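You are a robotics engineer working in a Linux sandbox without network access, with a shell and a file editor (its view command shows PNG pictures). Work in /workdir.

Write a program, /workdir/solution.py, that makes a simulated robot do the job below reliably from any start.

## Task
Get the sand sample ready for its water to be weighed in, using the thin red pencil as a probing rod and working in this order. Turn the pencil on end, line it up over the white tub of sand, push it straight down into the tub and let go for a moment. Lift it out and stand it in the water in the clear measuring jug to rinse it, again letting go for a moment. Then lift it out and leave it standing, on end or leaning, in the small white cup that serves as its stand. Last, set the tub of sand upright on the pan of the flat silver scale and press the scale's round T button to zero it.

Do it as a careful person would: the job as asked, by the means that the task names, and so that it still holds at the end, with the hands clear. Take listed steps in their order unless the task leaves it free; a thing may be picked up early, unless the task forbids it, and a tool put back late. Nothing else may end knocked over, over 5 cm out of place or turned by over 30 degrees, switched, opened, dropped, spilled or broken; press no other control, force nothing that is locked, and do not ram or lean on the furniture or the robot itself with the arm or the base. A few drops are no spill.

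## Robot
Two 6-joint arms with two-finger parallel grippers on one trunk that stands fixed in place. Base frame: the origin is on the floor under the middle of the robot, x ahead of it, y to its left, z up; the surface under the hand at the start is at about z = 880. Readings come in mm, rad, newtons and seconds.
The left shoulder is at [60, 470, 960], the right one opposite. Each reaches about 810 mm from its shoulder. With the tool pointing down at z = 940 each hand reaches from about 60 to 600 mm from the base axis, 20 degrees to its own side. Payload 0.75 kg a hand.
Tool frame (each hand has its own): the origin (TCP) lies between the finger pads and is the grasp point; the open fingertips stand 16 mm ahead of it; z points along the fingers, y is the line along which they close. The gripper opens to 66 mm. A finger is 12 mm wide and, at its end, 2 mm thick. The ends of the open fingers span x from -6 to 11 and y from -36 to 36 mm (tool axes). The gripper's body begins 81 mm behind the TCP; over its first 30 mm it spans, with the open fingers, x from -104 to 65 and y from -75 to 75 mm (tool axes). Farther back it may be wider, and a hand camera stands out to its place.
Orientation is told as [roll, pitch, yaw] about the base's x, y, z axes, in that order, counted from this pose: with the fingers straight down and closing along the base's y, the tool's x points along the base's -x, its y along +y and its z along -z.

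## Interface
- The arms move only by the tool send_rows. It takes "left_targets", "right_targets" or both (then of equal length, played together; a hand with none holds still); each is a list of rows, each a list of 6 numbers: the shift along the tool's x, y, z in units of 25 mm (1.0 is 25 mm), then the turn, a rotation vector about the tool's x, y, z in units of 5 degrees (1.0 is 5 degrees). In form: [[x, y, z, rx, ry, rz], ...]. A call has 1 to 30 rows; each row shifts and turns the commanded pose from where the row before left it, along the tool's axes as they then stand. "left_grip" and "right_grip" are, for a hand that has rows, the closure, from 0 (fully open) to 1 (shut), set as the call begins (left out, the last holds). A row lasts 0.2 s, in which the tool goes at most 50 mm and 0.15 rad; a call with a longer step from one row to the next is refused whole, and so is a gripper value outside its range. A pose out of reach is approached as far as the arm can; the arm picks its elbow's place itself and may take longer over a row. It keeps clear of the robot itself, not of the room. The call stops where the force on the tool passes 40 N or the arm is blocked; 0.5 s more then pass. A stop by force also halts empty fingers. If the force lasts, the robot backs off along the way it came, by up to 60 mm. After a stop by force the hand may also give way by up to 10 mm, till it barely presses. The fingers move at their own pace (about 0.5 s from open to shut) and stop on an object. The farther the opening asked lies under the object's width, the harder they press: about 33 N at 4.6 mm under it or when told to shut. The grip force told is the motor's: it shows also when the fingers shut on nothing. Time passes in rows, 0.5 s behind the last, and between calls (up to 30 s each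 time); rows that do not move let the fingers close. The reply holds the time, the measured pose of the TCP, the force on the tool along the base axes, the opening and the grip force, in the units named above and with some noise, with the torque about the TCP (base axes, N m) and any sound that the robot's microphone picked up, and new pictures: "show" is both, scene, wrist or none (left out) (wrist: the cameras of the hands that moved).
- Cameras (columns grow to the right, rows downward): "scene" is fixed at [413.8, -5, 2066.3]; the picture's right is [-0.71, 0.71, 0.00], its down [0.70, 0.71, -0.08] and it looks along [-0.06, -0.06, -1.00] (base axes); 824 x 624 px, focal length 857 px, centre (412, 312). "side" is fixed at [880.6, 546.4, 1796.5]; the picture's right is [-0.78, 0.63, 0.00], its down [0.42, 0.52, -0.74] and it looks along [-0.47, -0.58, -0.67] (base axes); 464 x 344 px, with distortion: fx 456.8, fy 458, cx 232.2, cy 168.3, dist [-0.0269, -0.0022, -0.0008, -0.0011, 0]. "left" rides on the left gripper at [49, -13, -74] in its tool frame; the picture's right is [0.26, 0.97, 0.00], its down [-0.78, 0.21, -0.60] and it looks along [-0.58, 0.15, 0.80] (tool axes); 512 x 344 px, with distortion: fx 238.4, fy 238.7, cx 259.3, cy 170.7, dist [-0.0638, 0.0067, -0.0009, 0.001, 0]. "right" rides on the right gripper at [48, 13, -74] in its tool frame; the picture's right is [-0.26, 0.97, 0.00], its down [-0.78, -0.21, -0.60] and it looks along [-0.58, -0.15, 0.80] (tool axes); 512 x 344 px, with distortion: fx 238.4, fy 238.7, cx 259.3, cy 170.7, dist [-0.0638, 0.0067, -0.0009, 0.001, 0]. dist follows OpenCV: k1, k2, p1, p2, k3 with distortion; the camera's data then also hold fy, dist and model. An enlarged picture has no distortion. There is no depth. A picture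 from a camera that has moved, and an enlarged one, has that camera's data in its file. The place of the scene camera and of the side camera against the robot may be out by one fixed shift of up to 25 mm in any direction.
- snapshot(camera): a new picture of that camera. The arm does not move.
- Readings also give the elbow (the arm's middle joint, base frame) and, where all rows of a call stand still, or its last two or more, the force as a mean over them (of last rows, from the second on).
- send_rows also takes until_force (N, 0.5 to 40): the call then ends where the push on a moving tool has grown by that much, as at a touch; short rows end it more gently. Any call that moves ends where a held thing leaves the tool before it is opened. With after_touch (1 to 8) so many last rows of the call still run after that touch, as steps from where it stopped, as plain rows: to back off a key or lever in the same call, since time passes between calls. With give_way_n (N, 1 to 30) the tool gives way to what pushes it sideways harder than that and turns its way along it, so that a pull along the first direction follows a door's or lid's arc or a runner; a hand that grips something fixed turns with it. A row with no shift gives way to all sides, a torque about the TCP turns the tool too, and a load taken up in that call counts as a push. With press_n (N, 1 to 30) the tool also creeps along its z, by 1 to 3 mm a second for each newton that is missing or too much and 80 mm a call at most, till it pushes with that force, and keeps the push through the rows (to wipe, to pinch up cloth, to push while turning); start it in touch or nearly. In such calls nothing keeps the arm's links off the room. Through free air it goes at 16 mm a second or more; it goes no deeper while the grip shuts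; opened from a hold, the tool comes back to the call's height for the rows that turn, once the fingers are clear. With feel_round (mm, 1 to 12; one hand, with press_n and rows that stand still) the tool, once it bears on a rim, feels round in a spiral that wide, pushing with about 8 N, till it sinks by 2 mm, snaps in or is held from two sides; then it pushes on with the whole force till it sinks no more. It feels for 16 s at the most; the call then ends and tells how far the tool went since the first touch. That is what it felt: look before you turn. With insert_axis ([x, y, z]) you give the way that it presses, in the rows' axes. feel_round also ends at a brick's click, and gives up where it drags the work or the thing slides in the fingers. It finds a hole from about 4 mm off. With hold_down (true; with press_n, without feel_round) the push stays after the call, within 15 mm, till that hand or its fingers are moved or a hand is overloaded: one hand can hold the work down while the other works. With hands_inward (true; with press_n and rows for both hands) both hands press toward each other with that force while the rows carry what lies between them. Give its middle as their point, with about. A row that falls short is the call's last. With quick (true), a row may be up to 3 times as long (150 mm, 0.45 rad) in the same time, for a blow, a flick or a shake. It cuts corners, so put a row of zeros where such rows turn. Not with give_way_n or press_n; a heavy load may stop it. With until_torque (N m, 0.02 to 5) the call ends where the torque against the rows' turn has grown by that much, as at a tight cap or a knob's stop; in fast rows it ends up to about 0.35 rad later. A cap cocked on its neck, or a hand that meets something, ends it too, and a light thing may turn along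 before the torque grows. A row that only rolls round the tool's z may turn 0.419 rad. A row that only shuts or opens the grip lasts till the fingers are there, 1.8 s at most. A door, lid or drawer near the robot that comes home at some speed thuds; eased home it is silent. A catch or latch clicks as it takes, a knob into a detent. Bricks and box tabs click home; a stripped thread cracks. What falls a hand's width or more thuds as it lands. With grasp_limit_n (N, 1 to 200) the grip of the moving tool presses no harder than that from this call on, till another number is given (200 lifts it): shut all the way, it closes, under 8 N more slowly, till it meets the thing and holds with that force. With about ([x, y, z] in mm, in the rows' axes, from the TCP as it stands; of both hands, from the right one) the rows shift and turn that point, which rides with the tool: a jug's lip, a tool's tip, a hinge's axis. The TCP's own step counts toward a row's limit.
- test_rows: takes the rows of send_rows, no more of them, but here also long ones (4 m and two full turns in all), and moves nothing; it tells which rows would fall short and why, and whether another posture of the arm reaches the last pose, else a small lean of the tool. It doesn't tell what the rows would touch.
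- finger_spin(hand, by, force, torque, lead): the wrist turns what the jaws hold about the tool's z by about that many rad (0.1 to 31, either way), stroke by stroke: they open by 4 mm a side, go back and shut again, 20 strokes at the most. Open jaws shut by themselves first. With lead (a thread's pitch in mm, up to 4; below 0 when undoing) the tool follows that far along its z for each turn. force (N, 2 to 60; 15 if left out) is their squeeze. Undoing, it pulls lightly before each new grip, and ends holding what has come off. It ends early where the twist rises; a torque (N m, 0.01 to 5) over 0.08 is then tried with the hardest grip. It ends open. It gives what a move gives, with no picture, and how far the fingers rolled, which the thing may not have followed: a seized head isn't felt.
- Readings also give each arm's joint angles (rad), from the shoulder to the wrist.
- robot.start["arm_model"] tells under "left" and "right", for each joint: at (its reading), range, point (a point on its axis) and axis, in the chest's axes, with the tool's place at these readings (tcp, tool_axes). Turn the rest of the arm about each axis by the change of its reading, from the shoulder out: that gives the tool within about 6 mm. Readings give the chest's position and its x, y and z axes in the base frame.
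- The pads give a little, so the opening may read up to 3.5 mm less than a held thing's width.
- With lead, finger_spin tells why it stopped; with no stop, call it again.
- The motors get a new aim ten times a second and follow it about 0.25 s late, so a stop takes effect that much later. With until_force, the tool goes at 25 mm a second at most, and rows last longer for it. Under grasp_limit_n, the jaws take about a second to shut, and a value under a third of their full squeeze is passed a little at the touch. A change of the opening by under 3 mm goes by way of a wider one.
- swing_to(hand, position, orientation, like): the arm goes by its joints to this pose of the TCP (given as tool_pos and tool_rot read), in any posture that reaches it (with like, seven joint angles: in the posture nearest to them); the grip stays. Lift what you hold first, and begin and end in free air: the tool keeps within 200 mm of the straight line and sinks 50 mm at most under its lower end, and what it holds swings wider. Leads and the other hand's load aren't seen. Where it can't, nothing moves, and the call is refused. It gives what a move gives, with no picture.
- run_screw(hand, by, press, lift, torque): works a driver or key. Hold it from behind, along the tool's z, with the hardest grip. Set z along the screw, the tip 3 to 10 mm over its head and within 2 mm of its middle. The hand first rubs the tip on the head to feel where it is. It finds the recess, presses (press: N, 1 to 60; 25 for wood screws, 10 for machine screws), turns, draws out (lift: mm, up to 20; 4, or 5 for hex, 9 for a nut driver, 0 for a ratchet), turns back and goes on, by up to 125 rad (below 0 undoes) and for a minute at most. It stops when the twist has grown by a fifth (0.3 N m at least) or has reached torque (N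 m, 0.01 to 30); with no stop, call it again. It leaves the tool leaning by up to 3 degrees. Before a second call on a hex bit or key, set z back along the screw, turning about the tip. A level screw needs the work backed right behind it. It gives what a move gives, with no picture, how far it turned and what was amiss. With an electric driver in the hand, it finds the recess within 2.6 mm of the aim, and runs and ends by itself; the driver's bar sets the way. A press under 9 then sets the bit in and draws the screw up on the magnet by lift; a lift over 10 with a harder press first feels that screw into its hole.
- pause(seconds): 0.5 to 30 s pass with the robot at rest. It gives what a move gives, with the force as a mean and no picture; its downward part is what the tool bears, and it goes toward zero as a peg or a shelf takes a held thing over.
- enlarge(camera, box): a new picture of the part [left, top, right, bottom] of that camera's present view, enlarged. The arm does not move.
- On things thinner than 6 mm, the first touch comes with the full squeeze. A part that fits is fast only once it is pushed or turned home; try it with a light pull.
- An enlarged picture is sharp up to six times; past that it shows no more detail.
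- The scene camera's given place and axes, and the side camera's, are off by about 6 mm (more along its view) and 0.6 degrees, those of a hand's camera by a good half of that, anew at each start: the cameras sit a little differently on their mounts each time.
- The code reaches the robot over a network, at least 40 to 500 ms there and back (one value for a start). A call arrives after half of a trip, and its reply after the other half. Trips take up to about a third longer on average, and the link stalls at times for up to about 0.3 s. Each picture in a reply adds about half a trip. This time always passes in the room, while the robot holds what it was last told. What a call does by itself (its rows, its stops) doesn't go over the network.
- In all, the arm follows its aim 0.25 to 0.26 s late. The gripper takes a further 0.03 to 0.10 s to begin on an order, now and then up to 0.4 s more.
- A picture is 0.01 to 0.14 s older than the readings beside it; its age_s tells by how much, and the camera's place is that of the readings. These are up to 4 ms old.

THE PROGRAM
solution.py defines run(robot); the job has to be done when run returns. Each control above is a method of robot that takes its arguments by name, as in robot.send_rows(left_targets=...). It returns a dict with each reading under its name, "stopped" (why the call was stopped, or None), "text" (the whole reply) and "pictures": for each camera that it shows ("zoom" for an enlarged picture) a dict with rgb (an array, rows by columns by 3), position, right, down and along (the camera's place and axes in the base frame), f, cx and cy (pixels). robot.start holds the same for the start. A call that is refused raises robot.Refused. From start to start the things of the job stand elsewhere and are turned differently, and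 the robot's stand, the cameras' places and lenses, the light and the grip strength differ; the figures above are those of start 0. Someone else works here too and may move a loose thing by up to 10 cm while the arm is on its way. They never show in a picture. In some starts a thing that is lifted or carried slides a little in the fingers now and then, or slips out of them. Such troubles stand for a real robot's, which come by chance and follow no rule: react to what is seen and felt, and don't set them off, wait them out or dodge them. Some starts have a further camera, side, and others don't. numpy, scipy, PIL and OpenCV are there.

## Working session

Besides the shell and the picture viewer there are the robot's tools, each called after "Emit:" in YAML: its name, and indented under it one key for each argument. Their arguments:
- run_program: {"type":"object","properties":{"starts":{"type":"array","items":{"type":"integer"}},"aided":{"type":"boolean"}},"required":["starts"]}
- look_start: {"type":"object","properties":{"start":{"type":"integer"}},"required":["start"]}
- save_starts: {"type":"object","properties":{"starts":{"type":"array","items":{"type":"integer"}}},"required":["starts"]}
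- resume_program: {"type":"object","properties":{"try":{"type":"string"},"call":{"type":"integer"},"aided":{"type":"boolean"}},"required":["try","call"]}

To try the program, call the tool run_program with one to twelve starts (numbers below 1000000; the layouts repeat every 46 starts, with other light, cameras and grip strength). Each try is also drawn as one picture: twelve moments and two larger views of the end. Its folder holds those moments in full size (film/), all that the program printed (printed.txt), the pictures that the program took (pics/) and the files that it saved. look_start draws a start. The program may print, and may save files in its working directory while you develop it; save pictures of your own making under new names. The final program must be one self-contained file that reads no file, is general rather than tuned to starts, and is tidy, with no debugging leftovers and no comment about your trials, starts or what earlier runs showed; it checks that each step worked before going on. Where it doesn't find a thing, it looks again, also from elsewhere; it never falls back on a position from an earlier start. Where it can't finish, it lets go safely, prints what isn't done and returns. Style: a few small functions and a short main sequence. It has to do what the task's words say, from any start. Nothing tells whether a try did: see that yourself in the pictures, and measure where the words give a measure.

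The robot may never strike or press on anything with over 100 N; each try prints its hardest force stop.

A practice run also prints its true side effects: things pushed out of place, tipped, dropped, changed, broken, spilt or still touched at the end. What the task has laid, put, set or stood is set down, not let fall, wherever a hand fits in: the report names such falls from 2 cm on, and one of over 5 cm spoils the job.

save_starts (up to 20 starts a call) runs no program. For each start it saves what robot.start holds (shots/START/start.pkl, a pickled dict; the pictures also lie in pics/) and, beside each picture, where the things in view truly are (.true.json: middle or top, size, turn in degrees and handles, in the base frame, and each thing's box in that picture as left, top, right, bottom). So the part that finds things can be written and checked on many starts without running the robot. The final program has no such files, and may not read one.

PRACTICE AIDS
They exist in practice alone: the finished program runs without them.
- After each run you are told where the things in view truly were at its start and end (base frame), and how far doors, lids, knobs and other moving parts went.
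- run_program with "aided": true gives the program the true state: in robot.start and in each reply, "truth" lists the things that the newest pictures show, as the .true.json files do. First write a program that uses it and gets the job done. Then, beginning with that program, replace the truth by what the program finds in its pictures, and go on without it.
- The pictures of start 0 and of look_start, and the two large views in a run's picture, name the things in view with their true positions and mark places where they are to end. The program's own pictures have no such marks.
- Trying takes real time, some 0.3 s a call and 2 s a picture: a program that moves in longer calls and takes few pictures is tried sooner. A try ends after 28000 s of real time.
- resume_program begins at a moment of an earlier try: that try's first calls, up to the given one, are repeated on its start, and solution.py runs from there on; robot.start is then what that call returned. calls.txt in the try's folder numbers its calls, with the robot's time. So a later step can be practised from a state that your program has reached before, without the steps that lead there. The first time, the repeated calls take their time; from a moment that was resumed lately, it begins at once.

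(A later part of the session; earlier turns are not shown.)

```bash
cd /workdir && cat src/1_head.py src/2_vision.py src/2b_scene.py
```

```text
"""Probe the sand with the pencil, rinse it, stand it in its cup, then put the tub on the scale and zero it.

Lengths are in mm, angles in degrees, poses are 4 x 4 matrices. All places are told in the overhead
camera's frame; each hand finds itself in that frame by matching the grain of the bench.
"""
import itertools
from collections import namedtuple
from functools import cached_property

import cv2
import numpy as np
from scipy.optimize import least_squares
from scipy.spatial.transform import Rotation

BENCH, PAN = 880.0, 898.0
PENCIL = 168.0                      # from the middle of its rounded foot to the end of the eraser
FOOT = 887.0                        # the height of that middle on the floor of a vessel
Thing = namedtuple("Thing", "name radius rim")
VESSELS = TUB, JUG, CUP = Thing("tub", 60, 965), Thing("jug", 60, 1025), Thing("cup", 33, 965)
SCALE = Thing("scale", 100, PAN)
X, Y, Z = np.eye(3)
RANDOM = np.random.default_rng(0)


class Trouble(Exception):
    """A step did not work out."""


# ---------------------------------------------------------------- geometry

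def length(v):
    return np.linalg.norm(v, axis=-1)


def unit(v):
    return v / length(v)[..., None]


def bearing(v):
    return np.degrees(np.arctan2(v[..., 1], v[..., 0]))


def move(v):
    poses = np.tile(np.eye(4), np.shape(v)[:-1] + (1, 1))
    poses[..., :3, 3] = v
    return poses


def turn(axis, angle=1.0):
    v = np.asarray(angle, float)[..., None] * axis
    poses = move(0 * v)
    poses[..., :3, :3] = Rotation.from_rotvec(v.reshape(-1, 3), degrees=True).as_matrix().reshape(v.shape + (3,))
    return poses


def origin(pose):
    return pose[..., :3, 3]


def placed(pose, points):
    """Points that are given in the pose's axes, in the outer frame."""
    return points @ np.swapaxes(pose[..., :3, :3], -1, -2) + origin(pose)[..., None, :]


def twist(a, b):
    """The rotation vector from pose a to pose b, in a's axes."""
    m = np.swapaxes(a[..., :3, :3], -1, -2) @ b[..., :3, :3]
    return Rotation.from_matrix(m.reshape(-1, 3, 3)).as_rotvec(degrees=True).reshape(m.shape[:-1])


def blend(a, b, share):
    return move(share * (origin(b) - origin(a))) @ a @ turn(twist(a, b), share)


def steps(a, b, mm, degrees):
    count = int(max(length(origin(b) - origin(a)) / mm, length(twist(a, b)) / degrees)) + 1
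    return [blend(a, b, (i + 1) / count) for i in range(count)]


def pointing(start, end, side):
    """Poses at start whose z points to end, with their x toward side."""
    z = unit(end - start)
    y = unit(np.cross(z, side))
    poses = move(start)
    poses[..., :3, :3] = np.stack([np.cross(y, z), y, z], -1)
    return poses


def tipped(poses, pivot, toward, angle):
    """The poses tilted about the pivot, so that their top goes toward a direction."""
    return move(pivot) @ turn(unit(np.cross(Z, toward)), angle) @ move(-pivot) @ poses


def search(score, start, spread, rounds=14, count=400):
    """Cross-entropy search for the values with the highest score."""
    best, cover = np.array(start, float), np.diag(np.square(spread, dtype=float))
    for _ in range(rounds):
        trials = np.vstack([best, RANDOM.multivariate_normal(best, cover, count)])
        scores = score(trials)
        leaders = trials[np.argsort(-scores)[:count // 12]]
        best, cover = leaders[0], 0.2 * cover + np.cov(leaders.T)
    return best, scores.max()


# ---------------------------------------------------------------- cameras

class View:
    """A picture with its camera."""

    def __init__(self, picture):
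        self.rgb, self.dist = picture["rgb"], picture.get("dist", np.zeros(5))
        self.focal = np.array([picture["f"], picture.get("fy", picture["f"])])
        self.centre = np.array([picture["cx"], picture["cy"]])
        self.pose = move(picture["position"])
        self.pose[:3, :3] = Rotation.from_matrix(np.array([picture[k] for k in ("right", "down", "along")]).T).as_matrix()

    def pixels(self, points):
        p = (points - origin(self.pose)) @ self.pose[:3, :3]
        x, y = np.moveaxis(p[..., :2] / np.maximum(p[..., 2:], 1), -1, 0)
        k1, k2, p1, p2, k3 = self.dist
        r = np.minimum(x * x + y * y, 3)
        gain = 1 + r * (k1 + r * (k2 + r * k3)) + 2 * p1 * y + 2 * p2 * x
        return np.stack([x * gain + p2 * r, y * gain + p1 * r], -1) * self.focal + self.centre

    @cached_property
    def edges(self):
        """The edges' direction as a doubled angle; faint edges count nearly as much as strong ones."""
        smooth = blur(np.log(self.rgb + 10.0), 0.7)
        slope = (cv2.Sobel(smooth, -1, 1, 0) + 1j * cv2.Sobel(smooth, -1, 0, 1)) / 8
        field = (slope ** 2).mean(-1) / ((abs(slope) ** 2).mean(-1) + 0.02 ** 2)
        return np.dstack([field.real, field.imag])

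    @cached_property
    def redness(self):
        red, green, blue = np.moveaxis(np.float32(self.rgb), -1, 0)
        return blur((red - 2 * green + blue) / (red + green + blue + 60), 0.7)


def sample(image, pixels):
    u = np.clip(pixels.reshape(-1, *pixels.shape[-2:]) - 0.5, -1e4, 1e4).astype(np.float32)
    values = [cv2.remap(image, u[i:i + 30000], None, cv2.INTER_LINEAR) for i in range(0, len(u), 30000)]
    return np.concatenate(values).reshape(pixels.shape[:-1] + image.shape[2:])


def blur(image, sigma):
    return cv2.GaussianBlur(np.float32(image), (0, 0), sigma)


def brightness(rgb):
    return np.log(rgb.mean(-1, dtype=np.float32) + 10)


def grid(xs, ys, z):
    return np.stack(np.broadcast_arrays(*np.meshgrid(xs, ys), z), -1).astype(float)


def strokes(corners, count):
    """Short strokes spread evenly along a line through the corners."""
    corners = np.array(corners, float)
    run = np.r_[0, np.cumsum(length(np.diff(corners, axis=0)))]
    at = (np.arange(count) + 0.5) * run[-1] / count + [[-0.5], [0.5]]
    return np.stack([np.interp(at, run, axis) for axis in corners.T], -1)


def circle(radius, z, count=36):
    return strokes(origin(turn(Z, np.arange(361)) @ move([radius, 0, z])), count)


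def box(x0, x1, y0, y1, z, count):
    return strokes([[x0, y0, z], [x1, y0, z], [x1, y1, z], [x0, y1, z], [x0, y0, z]], count)


def edge_match(views, outline, sigma):
    """A score for poses: how well the outline's strokes lie on edges of the views."""
    fields = [blur(view.edges, sigma) for view in views]

    def score(poses):
        total = 0
        for view, field in zip(views, fields):
            a, b = (view.pixels(placed(poses, ends)) for ends in outline)
            (x, y), seen = np.moveaxis(b - a, -1, 0), sample(field, (a + b) / 2)
            total += (((y * y - x * x) * seen[..., 0] - 2 * x * y * seen[..., 1]) / (x * x + y * y + 1e-9)).mean(-1)
        return total / len(views)

    return score


# ---------------------------------------------------------------- finding the hands

PLANE = grid(np.arange(130, 920), np.arange(-520, 560), BENCH)
FINGERTIPS = np.array([[[15.1, -40.7, -8.3], [7.9, -34.7, 17.7], [-1.6, -32.7, 17.7], [-0.6, -32.7, -2.3]],
                       [[16.1, 33.3, -8.3], [7.9, 33.3, 17.7], [-1.6, 33.3, 17.7], [-6.9, 33.3, -2.3]]])


def grain(view):
    """The fine pattern of the bench as seen from straight above, and where it is bare wood."""
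    top = sample(view.rgb, view.pixels(PLANE))
    red, green, blue = np.moveaxis(top + 1.0, -1, 0)
    bare = cv2.erode(np.float32((red > 0.95 * blue) & (red < 1.35 * green) & (green > 60)), np.ones((5, 5)))
    fine, coarse = (blur(brightness(top) * bare, sigma) / (blur(bare, sigma) + 1e-4) for sigma in (1.2, 5))
    return np.clip((fine - coarse) * bare, -0.06, 0.06), bare


def match_grain(view, known, reach, half):
    """Points of the bench where the view shows them, and where they are in the known pattern."""
    pattern, bare = grain(view)
    near = length(PLANE - origin(view.pose)) < 560
    pairs = []
    for i, j in itertools.product(*(range(70, size - 70, half) for size in bare.shape)):
        patch, around = (np.s_[i - r:i + r, j - r:j + r] for r in (half, half + reach))
        if near[i, j] and bare[patch].mean() > 0.7:
            fit = cv2.matchTemplate(known[around], pattern[patch], cv2.TM_CCOEFF_NORMED)
            _, best, _, (x, y) = cv2.minMaxLoc(fit)
            if best > 0.4 and 0 < min(x, y) and max(x, y) < 2 * reach:
                peak = [(a - c) / (a - 2 * b + c) / 2 for a, b, c in (fit[y, x - 1:x + 2], fit[y - 1:y + 2, x])]
                pairs.append([PLANE[i, j], PLANE[i, j] + [x - reach + peak[0], y - reach + peak[1], 0]])
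    return np.reshape(pairs, (-1, 2, 3)).swapaxes(0, 1)


def hand_error(view, hand, known):
    """The shift and turn of the hand that bring its view of the bench onto the known pattern, or None."""
    camera, error = np.linalg.inv(hand) @ view.pose, np.zeros(6)

    def misses(values):
        view.pose = move(values[:3]) @ hand @ turn(values[3:]) @ camera
        return view.pixels(points) - pixels

    for reach, half in ((44, 24), (12, 20), (5, 16)):
        shown, points = match_grain(view, known, reach, half)
        pixels = view.pixels(shown)
        for scale in (10, 3, 1):
            error = least_squares(lambda v: np.r_[misses(v).ravel(), v * np.repeat([0.03, 0.15], 3)], error,
                                  loss="cauchy", f_scale=scale).x
        agreed = (length(misses(error)) < 1.2).sum()
    return error if agreed >= 20 else None


def mount_error(shots, mirror):
    """How far a hand's camera sits off its told place, from the outline of the open fingers in (view, hand) shots."""
    images = [blur(brightness(view.rgb), 1) for view, _ in shots]

    def contrast(errors):
        total = 0
        for (view, hand), image in zip(shots, images):
            corners = view.pixels(placed(hand @ move(-errors[:, None]), FINGERTIPS * [1, mirror, 1]))
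            edges = np.diff(corners, axis=2)
            out = 1.5 * mirror * edges[..., ::-1] * [[[1, -1]], [[-1, 1]]] / length(edges)[..., None]
            on = corners[:, :, :-1] + np.multiply.outer(np.linspace(0.1, 0.9, 6), edges)
            total += np.tanh(sample(image, on + out) - sample(image, on - out)).mean((0, 2, 3))
        return total

    return search(contrast, np.zeros(3), [3, 3, 4], count=800)[0]


# ---------------------------------------------------------------- finding the things

BUTTON = np.array([-105, -65, 901.])
DISPLAY = grid(np.arange(-115, -94, 0.5), np.arange(-28, 28, 0.5), PAN)
HANDLE_AND_SPOUT = np.hstack([strokes([[62, y, 1021], [90, y, 1017]], 6) for y in (-8, 8)]
                             + [strokes([[-48, y, 1025], [-72, y / 4, 1025]], 4) for y in (-37, 37)])
OUTLINES = {
    SCALE: np.hstack([box(-132.6, 96.2, -98.7, 98.7, PAN, 40), box(-117, -93, -30, 30, PAN, 12),
                      circle(9, 0, 8) + BUTTON]),
    TUB: np.hstack([circle(59, 964), circle(51, 898, 24)]),
    CUP: np.hstack([circle(32.5, 964), circle(26, 883, 24)]),
    JUG: np.hstack([circle(59, 1025), circle(50, 932, 24), circle(41, 898, 16), circle(48, 880, 16)]),
}
# Where the pencil's red ends: a point (toward the camera, sideways, along), the way out of the red, a weight.
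RED_EDGES = np.array([[0, 3.7 * side, along, 0, side, 0, 1] for side in (-1, 1)
                      for along in (*range(16, 146, 11), 162, 166)]
                     + [[3.5, 0, 10, 0, 0, -1, 2], [3.5, 0, 146, 0, 0, 1, 3], [3.5, 0, 159, 0, 0, -1, 3],
                        [-3, 0, 169, -0.5, 0, 0.9, 3]])


def fit_outline(views, thing, places, lift=0):
    """The best pose and its score, searching from the likeliest of the places (x, y, heading)."""
    def poses(v):
        return move(v * [1, 1, 0] + lift * Z) @ turn(Z, v[..., 2])

    coarse, fine = (edge_match(views, OUTLINES[thing], sigma) for sigma in (3, 1))
    ranks = np.argsort(-np.concatenate([coarse(poses(part)) for part in np.array_split(places, len(places) // 4000 + 1)]))
    fits = [search(lambda v: fine(poses(v)), places[i], [3, 3, 3 * (thing is SCALE)], 10, 150) for i in ranks[:8]]
    values, score = max(fits, key=lambda fit: fit[1])
    return poses(values), score


def pencil_match(views, ends, step):
    """How well pencils, given by their foot and a second point, fit the red in the views."""
    total = 0
    for view in views:
        poses = pointing(ends[:, 0], ends[:, 1], origin(view.pose) - ends[:, 0])
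        inside, outside = (sample(view.redness, view.pixels(placed(poses, RED_EDGES[:, :3] + way * RED_EDGES[:, 3:6])))
                           for way in (-step, step))
        total += np.tanh((inside - outside) / (0.5 * abs(inside) + 0.08)) @ RED_EDGES[:, 6]
    return total / RED_EDGES[:, 6].sum() / len(views)


def fit_pencil(views, guesses, spread, doubt=lambda ends: 0, axes=np.eye(4)):
    """The pencil's foot and a second point of it, in these axes, and the score of the fit."""
    def score(step):
        return lambda v: pencil_match(views, placed(axes, v.reshape(-1, 2, 3)), step) - doubt(v.reshape(-1, 2, 3))

    guesses = guesses.reshape(-1, 6)
    rough = [search(score(3.7), guesses[i], spread, 6) for i in np.argsort(-score(3.7)(guesses))[:5]]
    values, best = search(score(1.8), max(rough, key=lambda fit: fit[1])[0], np.minimum(spread, 2), 16)
    return values.reshape(2, 3), best


class Bench:
    """What is known of the bench: its pattern, where the things stand, and where the pencil is."""

    def __init__(self, robot):
        self.robot, self.sunk, self.things = robot, 0.0, {}
        self.pencil = self.pencil_in = self.pencil_view = None
        view = self.overview()
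        self.find(SCALE, view)
        match = edge_match([view], OUTLINES[SCALE], 1)
        error, _ = search(lambda v: match(move(v[:, :3]) @ self.things[SCALE] @ turn(Z, v[:, 3])),
                          np.zeros(4), [3, 3, 12, 0.5], rounds=20)
        self.sunk = error[2]        # the scale's known size tells the camera's true height
        view.pose = move(-self.sunk * Z) @ view.pose
        self.pattern, self.mixer = grain(view)[0], self.find_mixer(view)
        self.survey(view)
        self.zero = self.display(view)

    def enlarged(self, corners):
        view = View(self.robot.enlarge(camera="scene", box=[int(v) for v in corners])["pictures"]["zoom"])
        view.pose = move(-self.sunk * Z) @ view.pose
        return view

    def overview(self):
        """The whole overhead picture at twice its sharpness."""
        plain = self.robot.start["pictures"]["scene"]["rgb"]
        height, width = np.array(plain.shape[:2]) // 2
        quarters = []
        for y, x in itertools.product((0, height), (0, width)):
            view = self.enlarged([x, y, x + width, y + height])
            gain = np.median((plain[y:y + height, x:x + width] + 1.0) / (view.rgb[::2, ::2] + 1.0), (0, 1))
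            quarters.append(np.uint8(np.clip(view.rgb * gain, 0, 255)))
        view.centre += view.rgb.shape[1::-1]
        view.rgb = np.vstack([np.hstack(quarters[:2]), np.hstack(quarters[2:])])
        return view

    def place(self, thing):
        return origin(self.things[thing])

    def free(self, thing, places):
        """Those of the places (x, y, heading) where no other vessel stands."""
        for other in set(self.things) - {thing, SCALE} if thing in VESSELS else ():
            places = places[length((places - self.place(other))[:, :2]) > 70]
        return places

    def find(self, thing, view):
        headings = (-24, -12, 0, 12, 24) if thing is SCALE else (0,)
        places = np.vstack([grid(np.arange(200, 820, 5), np.arange(-360, 440, 5), h).reshape(-1, 3) for h in headings])
        pose, score = fit_outline([view], thing, self.free(thing, places))
        if score < 0.3:
            raise Trouble(f"the {thing.name} is not to be seen")
        if thing is TUB and length(origin(pose) - self.place(SCALE)) < SCALE.radius:
            pose, _ = fit_outline([view], TUB, grid(*(origin(pose)[:2, None] + [-4, 0, 4]), 0).reshape(-1, 3), PAN - BENCH)
        if thing is JUG:
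            pose = pose @ turn(Z, edge_match([view], HANDLE_AND_SPOUT, 1)(pose @ turn(Z, np.arange(360))).argmax())
        self.things[thing] = pose

    def survey(self, view):
        self.things = {}
        for thing in OUTLINES:
            self.find(thing, view)
        self.pencil_view = view

    def check(self, thing, views):
        """Refine a thing's place from near by; it must not have been moved."""
        known = np.array([*self.place(thing)[:2], bearing(self.things[thing][:3, 0])])
        near, wide = (known + grid(*[np.arange(-reach, reach + 1, 4)] * 2, 0).reshape(-1, 3) for reach in (4, 120))
        (pose, score), (_, elsewhere) = (fit_outline(views, thing, self.free(thing, places), self.place(thing)[2])
                                         for places in (near, wide))
        if score < max(0.1, elsewhere / 1.25):
            raise Trouble(f"the {thing.name} is no longer where it was")
        self.things[thing] = pose

    @staticmethod
    def find_mixer(view):
        """Tubes round the mixer, from the near corner of its green foot, if that is in the picture."""
        red, green, blue = np.moveaxis(np.float32(sample(view.rgb, view.pixels(PLANE + 20 * Z))), -1, 0)
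        foot = PLANE[cv2.erode(np.uint8((green > 1.2 * red + 8) & (green > blue)), np.ones((9, 9))) > 0]
        foot = foot[foot[:, 1] > 100]
        return [[foot[:, 0].min() + x, foot[:, 1].min() + 120, -99, 110, BENCH, 1300] for x in (130, 260) if len(foot)]

    def display(self, view):
        return sample(brightness(view.rgb), view.pixels(placed(self.things[SCALE], DISPLAY)))

    def shows_zero(self, view):
        return cv2.matchTemplate(self.display(view), self.zero[2:-2, 2:-2], cv2.TM_CCOEFF_NORMED).max() > 0.85

    def pencil_guesses(self, view, vessel):
        """Pencils that lean on the vessel's rim or, without a vessel, lie along the red on the bench."""
        if vessel:
            radii = np.column_stack([0.8 * np.sqrt(RANDOM.random(8000)), np.ones(8000)]) * (vessel.radius - 6)
            ends = origin(turn(Z, RANDOM.uniform(0, 360, radii.shape)) @ move(radii[..., None] * X))
            return ends + self.place(vessel) + np.outer([FOOT, vessel.rim], Z)
        top = sample(view.redness, view.pixels(PLANE + 4 * Z))
        red = PLANE[blur(top, 1) - cv2.dilate(cv2.erode(top, np.ones((13, 13))), np.ones((13, 13))) > 0.08] + 4 * Z
        a, b = RANDOM.choice(np.vstack([red, PLANE[::99, ::99].reshape(-1, 3) + 4 * Z]), (2, 20000))
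        a, b = (end[abs(length(b - a) - 110) < 40] for end in (a, b))
        return placed(pointing((a + b) / 2, b, Z), np.outer([-80, 80], Z))

    def fit_resting(self, views, vessel, guesses):
        def off_rim(ends):
            return ((length((ends[:, 1] - self.place(vessel))[:, :2]) - vessel.radius + 6) / 25) ** 2 if vessel else 0

        return fit_pencil(views, guesses, [3, 3, 0] * 2, off_rim)

    def find_pencil(self, view, vessels):
        fits = {vessel: self.fit_resting([view], vessel, self.pencil_guesses(view, vessel)) for vessel in vessels}
        vessel = max(fits, key=lambda vessel: fits[vessel][1])
        if fits[vessel][1] < 0.25:
            raise Trouble("the pencil is not to be seen")
        self.pencil, self.pencil_in, self.pencil_view = pointing(*fits[vessel][0], -Z), vessel, view

    def check_pencil(self, views):
        """Refine the pencil's pose from near by; the last view is the newest and must show it."""
        reach = (self.pencil_in.rim - self.pencil[2, 3]) / self.pencil[2, 2] if self.pencil_in else 160
        guesses = placed(self.pencil, np.outer([0, reach], Z)) + RANDOM.normal(size=(2000, 2, 3)) * [4, 4, 0]
        ends, _ = self.fit_resting(views, self.pencil_in, guesses)
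        if pencil_match(views[-1:], ends[None], 2.5)[0] < 0.2:
            raise Trouble("the pencil is no longer where it was")
        self.pencil = pointing(*ends, self.pencil[:3, 0])

    def obstacles(self, handled=(), carried=None):
        """Upright tubes (x, y, inner and outer radius, bottom, top); things not being handled get a margin."""
        tubes = list(self.mixer)
        for vessel in set(VESSELS) - {carried}:
            margin, (x, y, lift) = 0 if vessel in handled else 8, self.place(vessel)
            tubes.append([x, y, vessel.radius - 3 - margin, vessel.radius + margin, BENCH, vessel.rim + lift + margin])
        tubes += [[x, y, -99, 13, BENCH, 1023] for x, y, _ in placed(self.things[JUG], np.outer([-60, 73, 90], X))]
        if SCALE not in handled:
            corners = placed(self.things[SCALE], grid([-75, 40], [-42, 42], 0).reshape(-1, 3))
            tubes += [[x, y, -99, 72, BENCH, PAN + 3] for x, y, _ in corners]
        if self.pencil_in not in (None, *handled):
            tubes += [[x, y, -99, 14, BENCH, z + 10] for x, y, z in placed(self.pencil, np.outer([115, 140, 165], Z))]
        return tubes
```

```bash
cd /workdir && cat src/3_arm.py src/4_plan.py
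```

```text
# ---------------------------------------------------------------- arms

UPPER_ARM, FOREARM, HAND = 305.9, 300.0, 199.8
JOINT_RANGE = np.array([[-170, -170, 20, -172, 8, -172], [170, -10, 160, 172, 123, 172]])
PARKED = np.array([0., -105, 85, 0, 105, 0])
OPEN = 66


def forward(shoulder, q):
    q = np.moveaxis(q, -1, 0)
    wrist = turn(Z, q[0]) @ turn(Y, q[1]) @ move(UPPER_ARM * X) @ turn(Y, q[2]) @ move(FOREARM * X)
    return move(shoulder) @ wrist @ turn(X, q[3]) @ turn(Y, q[4]) @ turn(X, q[5]) @ turn(Y, 90) @ move(HAND * Z)


def inverse(shoulder, pose):
    v = origin(pose @ move(-HAND * Z)) - shoulder
    span, rise = length(v), np.degrees(np.arctan2(v[..., 2], length(v[..., :2])))
    upper, fore = (np.degrees(np.arccos(np.clip((a * a + span ** 2 - b * b) / (2 * a * span), -1, 1)))
                   for a, b in ((UPPER_ARM, FOREARM), (FOREARM, UPPER_ARM)))
    m = turn(Y, rise - fore) @ turn(Z, -bearing(v)) @ pose @ turn(Y, -90)
    wrist = np.degrees([np.arctan2(m[..., 1, 0], -m[..., 2, 0]), np.arccos(np.clip(m[..., 0, 0], -1, 1)),
                        np.arctan2(m[..., 0, 1], m[..., 0, 2])])
    return np.stack([bearing(v), -rise - upper, upper + fore, *wrist], -1)


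def slack(q):
    """How far the joints are from their limits."""
    return np.minimum(q - JOINT_RANGE[0], JOINT_RANGE[1] - q).min(-1)


class Arm:
    """One arm. Its joints lag by their friction and its readings are off, and both are made up for here."""

    def __init__(self, robot, side):
        self.robot, self.side, self.reply = robot, side, robot.start
        self.shoulder = np.add(robot.start["arm_model"][side]["point"][1], robot.start["chest position"])
        self.shift, self.skew, self.mount = np.zeros(3), np.eye(4), np.zeros(3)
        self.hold, self.load = None, np.zeros((0, 4))      # the tool in the held thing's axes, and that thing's body
        self.restart()

    def restart(self):
        self.command = self.reading
        self.q = self.resting = inverse(self.shoulder, self.reading)
        self.way, self.trim = np.zeros(6), np.zeros(6)

    @property
    def reading(self):
        roll, pitch, yaw = np.degrees(self.reply[self.side + "_tool_rot"])
        return move(self.reply[self.side + "_tool_pos"]) @ turn(Z, yaw) @ turn(Y, pitch) @ turn(X, roll) @ turn(Y, 180)

    @property
    def width(self):
        return self.reply[self.side + "_gripper_width"]

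    @property
    def pose(self):
        return move(self.shift) @ self.reading @ self.skew

    def pose_at(self, q):
        return move(self.shift) @ forward(self.shoulder, q) @ self.skew

    def joints(self, pose):
        return inverse(self.shoulder, move(-self.shift) @ pose @ self.skew.T)

    def send(self, path, **options):
        rows = [[*origin(np.linalg.inv(a) @ b) / 25, *twist(a, b) / 5] for a, b in zip([self.command] + path, path)]
        for first in range(0, len(rows), 30):
            options[self.side + "_targets"] = np.array(rows[first:first + 30]).tolist()
            self.reply = self.robot.send_rows(**options)
            if self.reply["stopped"]:
                self.restart()
                raise Trouble(f"the {self.side} arm stopped: {self.reply['stopped']}")
        self.command = path[-1]

    def lead(self, q):
        """How far each joint's command must lie ahead for the joint to get to q."""
        dragged = np.clip(self.resting, q - 0.09, q + 0.09)
        self.way = np.where(dragged == self.resting, self.way, np.sign(dragged - self.resting))
        self.resting = dragged
        tool = forward(self.shoulder, q)
        lever = (length((origin(tool @ move(-0.7 * HAND * Z)) - self.shoulder)[:2])
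                 + 0.5 * UPPER_ARM * np.cos(np.radians(q[1]))) / 500
        friction, sag = np.array([[.19, .49 + .56 * lever, .4, .25, .23, .2], [0, 1.3 * lever - .37, .05, 0, .2, 0]])
        return friction * self.way - sag + self.trim

    def follow(self, route):
        path = [self.command]
        for self.q in route:
            path += steps(path[-1], forward(self.shoulder, self.q + self.lead(self.q)), 45, 8)
        self.send(path[1:])

    def line(self, goal, mm=12):
        route = self.joints(np.array(steps(self.pose_at(self.q), goal, mm, mm / 3)))
        if slack(route).min() < -2 or abs(np.diff(route, axis=0, prepend=[self.q])).max() > 30:
            raise Trouble(f"the {self.side} arm cannot reach there")
        self.follow(route)

    def travel(self, goal, obstacles):
        """Swing to the goal's joint angles, by the shortest of many bent routes that keeps clear."""
        if abs(goal - self.q).max() < 0.1:
            return
        share = np.linspace(0, 1, int(abs(goal - self.q).max() / 4) + 8)[1:, None]
        bends = RANDOM.normal(size=(120, 1, 6)) * [8, 12, 12, 8, 12, 8] * np.linspace(0, 2, 120)[:, None, None]
        routes = self.q + share * (goal - self.q) + np.sin(share * np.pi) * bends
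        gaps = clearance(self.pose_at(routes), np.vstack([hand_body(self.width), self.load]), obstacles)
        cost = (np.maximum(30 - gaps, 0) ** 2).mean(1) + length(bends[:, 0]) + 1e3 * (slack(routes).min(1) < -2)
        self.follow(routes[cost.argmin()])

    def settle(self, within=1.5):
        """Take out what error is left, in free air."""
        for _ in range(4):
            if length(origin(self.pose_at(self.q)) - origin(self.pose)) < within:
                break
            self.resting = inverse(self.shoulder, self.reading)
            error = self.q - self.resting
            self.trim = np.clip(self.trim + 0.8 * error * (abs(error) > 0.06), -2, 2)
            self.follow([self.q])

    def ease(self):
        """Stop pressing on whatever the hand has met."""
        self.resting, self.way = inverse(self.shoulder, self.reading), np.zeros(6)
        self.follow([self.resting])

    def grip(self, width, seconds=0.8):
        self.send([self.command] * round(seconds / 0.2), **{self.side + "_grip": 1 - width / OPEN})

    def take(self, thing, body):
        """Shut the fingers on a thing that has this pose and this body in its own axes."""
        self.grip(0)
        if self.width < 1:
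            raise Trouble(f"the {self.side} hand shut on nothing")
        self.carry(np.linalg.inv(thing) @ self.pose, body)

    def carry(self, hold, body):
        self.hold, self.load = hold, np.column_stack([placed(np.linalg.inv(hold), body[:, :3]), body[:, 3]])

    def let_go(self, width=OPEN):
        self.hold, self.load = None, np.zeros((0, 4))
        self.grip(width, 0.6)

    def shot(self):
        self.send([self.command] * 2, show="wrist")
        return View(self.reply["pictures"][self.side]), self.reading

    def look(self, bench):
        """Take a picture and correct the hand's pose by it."""
        view, reading = self.shot()
        camera = move(self.mount) @ np.linalg.inv(reading) @ view.pose
        view.pose = self.pose @ camera
        error = hand_error(view, self.pose, bench.pattern)
        if error is not None:
            self.shift, self.skew = self.shift + error[:3], self.skew @ turn(error[3:])
        view.pose = self.pose @ camera
        return view

    def calibrate(self, bench):
        """Look at the bench with open fingers, to find the camera on the hand and the hand in the room."""
        mirror, shots = np.sign(self.shoulder[1]), []
        for x, y in ((340, 330), (330, 240)):
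            self.travel(self.joints(move([x, y * mirror, 1110]) @ turn(Z, -30 * mirror) @ turn(Y, 180)), [])
            shots.append(self.shot())
        self.mount = mount_error(shots, mirror)
        self.look(bench)
        self.travel(PARKED, [])


# ---------------------------------------------------------------- planning

PAD, TIP = 2.5, 18                  # the fingers' middle line along the tool's x, and their end along its z
SPINS = turn(Z, np.arange(0, 360, 10))
PENCIL_BODY = np.array([[0, 0, along, 4] for along in np.linspace(0, PENCIL - 4, 15)])
TUB_BODY = np.array([[*origin(spin @ move([32, 0, z])), 28] for spin in SPINS[::4] for z in (908, 940)])


def hand_body(width):
    """Spheres (x, y, z, radius) that fill the hand; those behind the fingers include a margin."""
    spheres = []
    for back in (0, 4, 9, 16, 25, 35, 47, 61, 77):
        half, radius = 6 + back / 3, min(1 + back / 5, 13)
        for x, side in itertools.product((radius - half, 0, half - radius), (-1, 1)):
            spheres.append([PAD + x, side * (width / 2 + radius), TIP - 1 - back, radius])
    spheres += [[x, y, -90, 28] for x in (-16, 16) for y in (-58, -20, 20, 58)]
    spheres += [[-72, 0, -108, 36], [-94, 0, -108, 36], [-85, 0, -130, 36], [53, -13, -87, 24], [53, 13, -87, 24]]
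    return np.array(spheres + [[0, 0, z, 52] for z in (-130, -165, -200)])


def clearance(poses, body, obstacles):
    """The least gap between the body at each pose and the bench or the obstacles."""
    x, y, z = np.moveaxis(placed(poses, body[:, :3]), -1, 0).astype(np.float32)
    gap = z - (BENCH - 6)
    for middle_x, middle_y, inner, outer, low, top in np.float32(obstacles):
        radius = np.sqrt((x - middle_x) ** 2 + (y - middle_y) ** 2)
        a, b = np.maximum(inner - radius, radius - outer), np.maximum(low - z, z - top)
        gap = np.minimum(gap, np.where((a > 0) & (b > 0), np.sqrt(a * a + b * b), np.maximum(a, b)))
    return (gap - body[:, 3]).min(-1)


def path_cost(arm, path, body, obstacles, shares=(0.35, 0.7, 1)):
    """The cost of each of many paths through the given poses: infinite where it is not reached or not clear."""
    path = np.array([path[0]] + [blend(a, b, share) for a, b in zip(path, path[1:]) for share in shares])
    q = arm.joints(path)
    room = slack(q).min(0)
    fine = (room > 4) & (abs(np.diff(q, axis=0)) < 45).all((0, -1))
    gap = np.zeros(room.shape)
    gap[fine] = clearance(path[:, fine], body, obstacles).min(0)
    return np.where(gap > 1, 60 / np.maximum(room, 1) + 12 / np.clip(gap, 1, 12), np.inf)


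def cheapest(options, aim):
    """The rest of the option (cost, ...) that costs least."""
    cost, *choice = min(options, key=lambda option: option[0], default=[np.inf])
    if cost == np.inf:
        raise Trouble(f"there is no clear way to {aim}")
    return choice


def backed_off(poses):
    return move(25 * Z) @ poses @ move(-45 * Z)


def lifted_out(bench, arm, poses, hold, vessel):
    """The poses moved so that the pencil's foot hangs over the vessel; far ones are reached by leaning it."""
    if vessel is None:
        return move(120 * Z) @ poses
    mouth = bench.place(vessel) + (vessel.rim + 24) * Z
    return tipped(move(mouth - origin(poses @ np.linalg.inv(hold))) @ poses, mouth, arm.shoulder - mouth,
                  0 if vessel is TUB else 18)


def pencil_holds(source, target):
    """Ways to hold the pencil (the tool in its axes), each with its cost."""
    def hold(along, angle, depth, roll):
        return move(along * Z) @ turn(Y, 180 - angle) @ turn(Z, roll) @ move([-PAD, 0, -depth])

    alongs = (151, 155, 159, 143) if JUG in (source, target) else (140, 150)
    angles, best = ((30, 45, 60, 75, 15), 40) if source else ((65, 78, 90), 75)
    for (rank, along), angle, roll in itertools.product(enumerate(alongs), angles, (180, 0)):
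        depth = 9 if source else TIP - 4 + 5 / np.tan(np.radians(angle))
        yield hold(along, angle, depth, roll), abs(angle - best) / 20 + rank + 2 * (roll == 0)


def stand_options(bench, arm, hold, vessel):
    """Tool poses that leave the pencil leaning toward the arm in the vessel, and their costs.

    In the jug the lean is small and clear of the spout: a flatter pencil slides down under the rim.
    """
    middle = bench.place(vessel) + FOOT * Z
    toward = bearing(arm.shoulder - middle) + (np.arange(-20, 21, 20) if vessel is TUB else np.arange(-80, 81, 20))
    if vessel is JUG:
        toward = toward[np.cos(np.radians(toward - bearing(bench.things[JUG][:3, 0]))) > -0.5]
    offsets = np.array({TUB: [0], JUG: [27], CUP: [0, -12]}[vessel])[:, None]
    leans = 4 if vessel is TUB else 1 + np.degrees(np.arctan2(vessel.radius - 6 - offsets, vessel.rim - FOOT))
    pencils = move(middle) @ turn(Z, toward) @ move(offsets[..., None] * X) @ turn(Y, leans)
    poses = (pencils[..., None, :, :] @ SPINS @ hold).reshape(-1, 4, 4)
    path = [backed_off(poses), poses, lifted_out(bench, arm, poses, hold, vessel)]
    return poses, path_cost(arm, path, hand_body(24), bench.obstacles([vessel, bench.pencil_in])) + 5 * abs(poses[:, 2, 1])


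def plan_pick(bench, arms, target):
    """The arm, and the tool's pose in the pencil's axes, that best serve to bring the pencil to the target."""
    source, options = bench.pencil_in, [(np.inf,)]
    for arm, (hold, cost) in itertools.product(arms, pencil_holds(source, target)):
        holds = (SPINS if source else turn(Z, [bearing(-bench.pencil[2, :2])])) @ hold
        picks = bench.pencil @ holds
        path = [backed_off(picks), picks, lifted_out(bench, arm, picks, holds, source)]
        costs = cost + path_cost(arm, path, hand_body(34), bench.obstacles([source])) + 3 * abs(picks[:, 2, 1])
        if costs.min() < min(option[0] for option in options):
            stands, standing = stand_options(bench, arm, hold, target)
            swing = abs(arm.joints(picks)[:, None] - arm.joints(stands)).max(-1) / 100
            costs = costs + (standing + swing).min(1)
            options.append((costs.min(), arm, holds[costs.argmin()]))
    return cheapest(options, f"take the pencil to the {target.name}")


def plan_stand(bench, arm, vessel):
    poses, costs = stand_options(bench, arm, arm.hold, vessel)
    swing = abs(arm.joints(lifted_out(bench, arm, poses, arm.hold, vessel)) - arm.q).max(-1) / 30
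    return cheapest(zip(costs + swing, poses), f"stand the pencil in the {vessel.name}")[0]


def plan_watch(bench, arm, point):
    """Joint angles that let the arm's camera see the point from its own side."""
    home = bearing(origin(forward(arm.shoulder, PARKED)) - point)
    sides, ranges, heights = np.reshape(np.meshgrid(range(-40, 41, 10), (300, 350, 400), (1090, 1130)), (3, -1))
    places = origin(move(point * [1, 1, 0]) @ turn(Z, home + sides) @ move(np.outer(ranges, X) + np.outer(heights, Z)))
    poses = pointing(places, point, -Z) @ turn(Y, 20)
    costs = path_cost(arm, [poses], hand_body(OPEN) + [0, 0, 0, 25], bench.obstacles()) + abs(sides) / 20 + ranges / 100
    return cheapest(zip(costs, arm.joints(poses)), "look from the side")[0]


def carry_path(poses, ends, side):
    """The way of the tub from one pose to another: up, over with a bend to one side, and down."""
    start, end = (move((48 - lift) * Z) @ p for p, lift in ((poses, 0), (ends, PAN - BENCH)))
    return [start, move(side * unit(np.cross(Z, origin(end) - origin(start)))) @ blend(start, end, 0.5), end]


def plan_tub(bench, arms):
    """The arm, its hold on the tub's wall and the path of the tub to the pan."""
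    options = [(np.inf,)]
    tub, pan = move(bench.place(TUB)), move(bench.place(SCALE) + (PAN - BENCH) * Z)
    for tilt, arm, roll in itertools.product((0, 20, -20, 35, -35, 45, -45, 55, -55), arms, (0, 180)):
        # The fingers lean with the wall, and their sunk part lies evenly on its curve.
        along = np.sign(tilt) * 9 * np.tan(np.radians(abs(tilt) + 15))
        hold = move([0, 55, TUB.rim]) @ turn(X, -7) @ move([along, 0, abs(tilt) / 6 - 25]) @ turn(Y, 180 - tilt)
        holds = SPINS @ hold @ turn(Z, roll) @ move([-PAD, 0, -TIP])
        cost = abs(tilt) / 15 + (roll == 180)
        taking, putting = (path_cost(arm, [move(60 * Z) @ base @ holds, base @ holds], hand_body(44), tubes)
                           for base, tubes in ((tub, bench.obstacles([TUB])), (pan, bench.obstacles(carried=TUB))))
        pairs = [(i, (i + j) % len(SPINS)) for i in np.flatnonzero(taking < np.inf) for j in range(-6, 7)]
        i, j = np.reshape([pair for pair in pairs if putting[pair[1]] < np.inf], (-1, 2)).T
        body = np.vstack([hand_body(6), np.column_stack([placed(np.linalg.inv(holds[0]), TUB_BODY[:, :3]), TUB_BODY[:, 3]])])
        for side in (0, -60, 60, -120, 120) if len(i) and cost < min(option[0] for option in options) else ():
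            path = carry_path(tub @ holds[i], pan @ holds[j], side)
            costs = (cost + abs(side) / 100 + taking[i] + putting[j] + length(twist(path[0], path[2])) / 60
                     + path_cost(arm, path, body, bench.obstacles([SCALE], TUB), np.arange(1, 7) / 6))
            options.append((costs.min(), arm, holds[i[costs.argmin()]], holds[j[costs.argmin()]], side))
    return cheapest(options, "carry the tub to the scale")


def plan_press(bench, arms):
    """The arm, and the pose in the scale's axes that sets its shut fingertips on the button."""
    options = []
    for arm, tilt in itertools.product(arms, (10, 20, 30, 40)):
        poses = move(BUTTON) @ SPINS @ turn(Y, 180 - tilt) @ move([-PAD - 4, 0, -TIP])
        path = [move(lift * Z) @ bench.things[SCALE] @ poses for lift in (60, 0)]
        options += zip(path_cost(arm, path, hand_body(24), bench.obstacles([SCALE])) + tilt / 15, [arm] * len(poses), poses)
    return cheapest(options, "press the button")
```

```bash
cd /workdir && cat src/5_job.py; cat dev/common.py dev/offline.py dev/o1.py dev/tail0.py dev/grid.py
```

```text
# ---------------------------------------------------------------- the job

def park(bench, arms):
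    for arm in arms:
        arm.travel(PARKED, bench.obstacles())


def watch(bench, helper, thing):
    """A picture of the thing from the side, taken by the free hand."""
    helper.travel(plan_watch(bench, helper, bench.place(thing) + thing.rim * Z), bench.obstacles())
    return helper.look(bench)


def take_pencil(bench, arms, target):
    arm, hold = plan_pick(bench, arms, target)
    park(bench, set(arms) - {arm})
    arm.travel(arm.joints(backed_off(bench.pencil @ hold)), bench.obstacles())
    views = [bench.pencil_view, arm.look(bench)]
    bench.check_pencil(views)
    arm.grip(30, 0.2)
    arm.line(blend(backed_off(bench.pencil @ hold), bench.pencil @ hold, 0.65))
    arm.settle()
    bench.check_pencil(views + [arm.look(bench)])
    if bench.pencil_in:
        arm.line(bench.pencil @ hold, 5)
        arm.settle(1)
    else:
        arm.line(move(-4 * Z) @ bench.pencil @ hold, 5)
        arm.ease()
    arm.take(bench.pencil, PENCIL_BODY)
    source, bench.pencil_in = bench.pencil_in, None
    arm.line(lifted_out(bench, arm, arm.pose, arm.hold, source))


def check_hold(bench, arm, helper, vessel):
    """See where the vessel is and how the pencil now sits in the fingers."""
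    views = [arm.look(bench), watch(bench, helper, vessel)]
    if arm.width < 1:
        raise Trouble("the pencil has slipped out")
    known = placed(np.linalg.inv(arm.hold), np.outer([0, 150], Z)) * [1, 0, 1]
    guesses = known + RANDOM.normal(size=(4000, 2, 3)) * [[40, 0, 40], [5, 0, 5]] * RANDOM.random((4000, 1, 1))
    guesses[:, 0] = guesses[:, 1] + 150 * unit(guesses[:, 0] - guesses[:, 1])
    ends, score = fit_pencil(views, guesses, [4, 2, 4, 2, 1, 2], lambda e: (e[:, 1, 1] / 15) ** 2, arm.pose)
    if score < 0.15:
        raise Trouble("the pencil is not to be seen in the hand")
    arm.carry(np.linalg.inv(pointing(*ends, arm.hold[0, :3])), PENCIL_BODY)
    bench.check(vessel, views)


def stand_pencil(bench, arm, helper, vessel):
    """Lower the pencil to the vessel's floor, lean it, let go and see that it stands."""
    def nearly_upright(goal, lift):
        pencil = goal @ np.linalg.inv(arm.hold)
        return move(lift * Z) @ tipped(goal, origin(pencil), pencil[:3, 2], -4)

    for first in (True, False):
        goal = plan_stand(bench, arm, vessel)
        over = lifted_out(bench, arm, nearly_upright(goal, 0), arm.hold, vessel)
        arm.travel(arm.joints(over), bench.obstacles([vessel]))
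        arm.settle(3)
        if first:
            check_hold(bench, arm, helper, vessel)
    arm.line(nearly_upright(goal, 16))
    if vessel is JUG:
        stand = np.linalg.inv(bench.things[JUG]) @ goal @ np.linalg.inv(arm.hold)
        check_hold(bench, arm, helper, JUG)
        goal = bench.things[JUG] @ stand @ arm.hold
    arm.line(nearly_upright(goal, 10))
    arm.settle()
    arm.line(nearly_upright(goal, -1), 4)
    arm.line(move(-Z) @ goal, 4)
    arm.ease()
    arm.let_go()
    arm.line(over if vessel is TUB else backed_off(arm.pose), 25)
    bench.robot.pause(seconds=4 if vessel is TUB else 1)
    bench.find_pencil(watch(bench, helper, vessel), [vessel])
    park(bench, [helper])


def move_pencil(bench, arms, vessel):
    if all(arm.hold is None for arm in arms):
        if bench.pencil_in is vessel:
            return
        take_pencil(bench, arms, vessel)
    arm, helper = sorted(arms, key=lambda arm: arm.hold is None)
    stand_pencil(bench, arm, helper, vessel)


def set_down(arm, pose):
    arm.line(move(15 * Z) @ pose)
    arm.settle(3)
    arm.line(move(-8 * Z) @ pose, 4)
    arm.ease()
    arm.let_go(44)
    arm.line(move(60 * Z) @ pose)
    arm.let_go()


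def move_tub(bench, arms):
    if bench.place(TUB)[2] > 0 and length((bench.place(TUB) - bench.place(SCALE))[:2]) < 30:
        return
    park(bench, arms)
    arm, hold, final, side = plan_tub(bench, arms)
    helper, = set(arms) - {arm}
    arm.travel(arm.joints(move(bench.place(TUB) + 60 * Z) @ hold), bench.obstacles())
    bench.check(TUB, [arm.look(bench), watch(bench, helper, TUB)])
    park(bench, [helper])
    pick = move(bench.place(TUB)) @ hold
    arm.grip(44, 0.2)
    arm.line(move(35 * Z) @ pick)
    arm.settle()
    arm.line(pick, 8)
    arm.take(move(bench.place(TUB)), TUB_BODY)
    path = carry_path(pick, move(bench.place(SCALE) + (PAN - BENCH) * Z) @ final, side)
    for pose in path:
        arm.line(pose)
        arm.settle(4)
    bench.check(SCALE, [arm.look(bench), watch(bench, helper, SCALE)])
    set_down(arm, move(bench.place(SCALE) + (PAN - BENCH) * Z) @ final)
    bench.things[TUB] = move(bench.place(SCALE) + (PAN - BENCH) * Z)
    park(bench, arms)
    bench.survey(bench.overview())
    if bench.place(TUB)[2] == 0 or length((bench.place(TUB) - bench.place(SCALE))[:2]) > 30:
        raise Trouble("the tub is not on the pan")


def zero_scale(bench, arms):
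    arm, press = plan_press(bench, arms)
    arm.travel(arm.joints(move(50 * Z) @ bench.things[SCALE] @ press), bench.obstacles())
    bench.check(SCALE, [arm.look(bench)])
    press = bench.things[SCALE] @ press
    arm.grip(0)
    arm.line(move(15 * Z) @ press)
    arm.settle()
    arm.line(move(-8 * Z) @ press, 4)
    arm.line(move(50 * Z) @ press, 20)
    arm.let_go()
    park(bench, arms)
    if not bench.shows_zero(bench.overview()):
        raise Trouble("the scale does not show zero")


def recover(bench, arms):
    """Get the hands clear and look at everything anew."""
    for arm in arms:
        if arm.hold is not None and arm.width < 1 or arm.hold is None:
            arm.let_go(max(arm.width, 30))
            arm.line(backed_off(arm.pose))
            arm.let_go()
        elif len(arm.load) == len(TUB_BODY):
            arm.line(move(bench.place(TUB) + 48 * Z) @ arm.hold)
            set_down(arm, move(bench.place(TUB)) @ arm.hold)
        else:
            foot = origin(arm.pose @ np.linalg.inv(arm.hold))
            for vessel in VESSELS:
                if length((foot - bench.place(vessel))[:2]) < vessel.radius and foot[2] < vessel.rim + 10:
                    arm.line(lifted_out(bench, arm, arm.pose, arm.hold, vessel))
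    park(bench, arms)
    view = bench.overview()
    bench.survey(view)
    if all(arm.hold is None for arm in arms):
        bench.find_pencil(view, [None, *VESSELS])


def run(robot):
    arms = [Arm(robot, side) for side in ("left", "right")]
    for arm in arms:
        arm.travel(PARKED, [])
    bench = Bench(robot)
    bench.find_pencil(bench.pencil_view, [None])
    for arm in arms:
        arm.calibrate(bench)
    todo = [("probing the sand", move_pencil, TUB), ("rinsing the pencil", move_pencil, JUG),
            ("standing the pencil in its cup", move_pencil, CUP), ("setting the tub on the scale", move_tub),
            ("zeroing the scale", zero_scale)]
    troubles, lost = 0, False
    while todo and troubles < 8:
        name, step, *details = todo[0]
        try:
            if lost:
                recover(bench, arms)
            lost = False
            step(bench, arms, *details)
            print("Done:", todo.pop(0)[0])
        except Trouble as trouble:
            print(f"While {name}: {trouble}")
            troubles, lost = troubles + 1, True
    if todo:
        print("Not done:", ", ".join(name for name, *_ in todo))
import pickle,json,sys,time
for f in('1_head','2_vision'): exec(open(f'src/{f}.py').read())
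np.set_printoptions(suppress=True,precision=1,linewidth=170)
def start(n): return pickle.load(open(f'shots/{n}/start.pkl','rb'))
def truth(n):
    t={}
    for c in('left','right','side','scene'):
        try: t.update({x['name']:x for x in json.load(open(f'shots/{n}/pics/000_{c}.true.json'))['things']})
        except FileNotFoundError: pass
    return t
def tile(ims,cols,out='dev/a.png'):
    ims=list(ims)
    while len(ims)%cols: ims.append(ims[0]*0)
    cv2.imwrite(out,np.vstack([np.hstack(ims[i:i+cols]) for i in range(0,len(ims),cols)])[...,::-1])
exec(open('dev/common.py').read())
for f in('2b_scene','3_arm','4_plan','5_job'): exec(open(f'src/{f}.py').read())
class Fake:
    def __init__(s,n): s.start=start(n)
    def enlarge(s,camera,box):
        p=dict(s.start['pictures']['scene']); x0,y0,x1,y1=box; k=824/(x1-x0)
        p['rgb']=cv2.resize(p['rgb'][y0:y1,x0:x1],(824,624),interpolation=cv2.INTER_CUBIC); p['f']*=k; p['cx']=(p['cx']-x0)*k; p['cy']=(p['cy']-y0)*k
        return {'pictures':{'zoom':p}}
def wrap(a): return (a+180)%360-180
def true_bench(n):
    t=truth(n); b=Bench.__new__(Bench); b.things={}; b.pencil_in=None
    for k,name in((TUB,'sand tub'),(CUP,'dosing cup'),(JUG,'measuring jug')):
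        b.things[k]=move(np.array(t[name]['centre'])*[1,1,0])@turn(Z,t[name]['yaw'])@move(-14.7*X*(k is JUG))
    b.things[SCALE]=move(np.array(t['kitchen scale pan']['top'])*[1,1,0])
    m=t.get('mixing bowl',{'centre':[640,460]})['centre']; b.mixer=[[m[0]+x,m[1],-99,110,BENCH,1300] for x in(10,140)]
    T=move(t['pencil']['centre'])@turn(Z,t['pencil']['yaw']); b.pencil=pointing(origin(T@move(82*X)),origin(T),-Z)
    return b,t
exec(open('dev/offline.py').read())
for n in range(int(sys.argv[1]),int(sys.argv[2])):
    b,t=true_bench(n); f=Fake(n); arms=[Arm(f,s) for s in('left','right')]; out=[]; t0=time.time()
    for a in arms: a.q=PARKED
    tilt=lambda T:int(np.degrees(np.arccos(-T[2,2])))
    try:
        for v in VESSELS:
            a,h=plan_pick(b,arms,v); a.q=a.joints(lifted_out(b,a,b.pencil@h,h,b.pencil_in)); a.hold=h; pk=b.pencil@h; b.pencil_in=None
            g=plan_stand(b,a,v); P=g@np.linalg.inv(h); c=stand_options(b,a,h,v)[1].min()
            out.append(f"{a.side[0]} al{tilt(h)}{'u' if h[2,0]>0 else 'd'} s{placed(h,np.array([[PAD,0,9]]))[0,2]:.0f} t{tilt(pk)}>{tilt(g)} c{c:.1f}")
            if v is TUB: P=tipped(P,origin(P),P[:3,2],30)
            b.pencil,b.pencil_in=pointing(origin(P),origin(P@move(Z)),-Z),v
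            plan_watch(b,arms[a.side=='left'],b.place(v)+v.rim*Z)
        a,h,fin,side=plan_tub(b,arms); out.append(f"{a.side[0]} t{tilt(h)}{'u' if h[2,0]>0 else 'd'} side{side} turn{length(twist(h,fin)):.0f}")
        for v in(TUB,SCALE): plan_watch(b,arms[a.side=='left'],b.place(v)+v.rim*Z)
        b.things[TUB]=move(b.place(SCALE)+18*Z); a,p=plan_press(b,arms); out.append(f"{a.side[0]} t{tilt(p)}")
    except Trouble as e: out.append('!! '+str(e))
    print(n,' | '.join(out),f'{time.time()-t0:.0f}s',flush=True)
import pickle,time
np.set_printoptions(suppress=True,precision=1,linewidth=170)
OUT=open('out.txt','w')
def say(*a): print(*a,file=OUT,flush=True)
TR={}
def note(r): TR.update({x['name']:x for x in r.get('truth',[])})
def offset(bench): return origin(bench.things[SCALE])-np.array(TR['kitchen scale pan']['top'])*[1,1,0]
def true_pencil(bench,r,floor=None):
    note(r); p=TR['pencil']; lo,hi=p['foot_top_z']; c=np.array(p['centre'])+offset(bench)
    lean=90 if hi<892 else np.degrees(np.arccos(np.clip((hi-lo-8)/164,0,1)))
    return leaning(c,p['yaw']+180,lean)@move(-82*Z)
def keep(name,bench,arms,**k):
    strip=lambda o:{a:b for a,b in o.__dict__.items() if a not in('robot','things')}
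    pickle.dump((strip(bench),{tuple(t) if t!=SCALE else t:p for t,p in bench.things.items()},[strip(a) for a in arms],k,TR),open(name,'wb'))
def restore(name,robot):
    b,things,as_,k,tr=pickle.load(open(name,'rb')); TR.update(tr); bench=Bench.__new__(Bench); bench.__dict__.update(b,robot=robot)
    bench.things={t:things[t if t==SCALE else tuple(t)] for t in OUTLINES}; arms=[]
    for d in as_: a=Arm.__new__(Arm); a.__dict__.update(d,robot=robot); arms.append(a)
    return bench,arms,k
import sys,cv2,numpy as np
out,cols,w=sys.argv[1],int(sys.argv[2]),int(sys.argv[3])
ims=[]
for f in sys.argv[4:]:
    im=cv2.imread(f); h=int(w*0.757); s=min(w/im.shape[1],h/im.shape[0])
    im=cv2.resize(im,None,fx=s,fy=s,interpolation=cv2.INTER_AREA if s<1 else cv2.INTER_CUBIC)
    c=np.zeros((h,w,3),np.uint8); c[:im.shape[0],:im.shape[1]]=im[:h,:w]
    p=f.split('/'); cv2.putText(c,(p[1][-9:]+' ' if len(p)>2 else '')+p[-1][:-4],(3,14),0,0.45,(0,255,255),1); ims.append(c)
while len(ims)%cols: ims.append(ims[0]*0)
cv2.imwrite(out,np.vstack([np.hstack(ims[i:i+cols]) for i in range(0,len(ims),cols)]))
```

```bash
cd /workdir && python3 dev/grid.py dev/a.png 4 480 shots/2/pics/000_scene.png shots/4/pics/000_scene.png shots/9/pics/000_scene.png shots/10/pics/000_scene.png shots/16/pics/000_scene.png shots/24/pics/000_scene.png shots/30/pics/000_scene.png shots/43/pics/000_scene.png
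```

```text
(no output)
```

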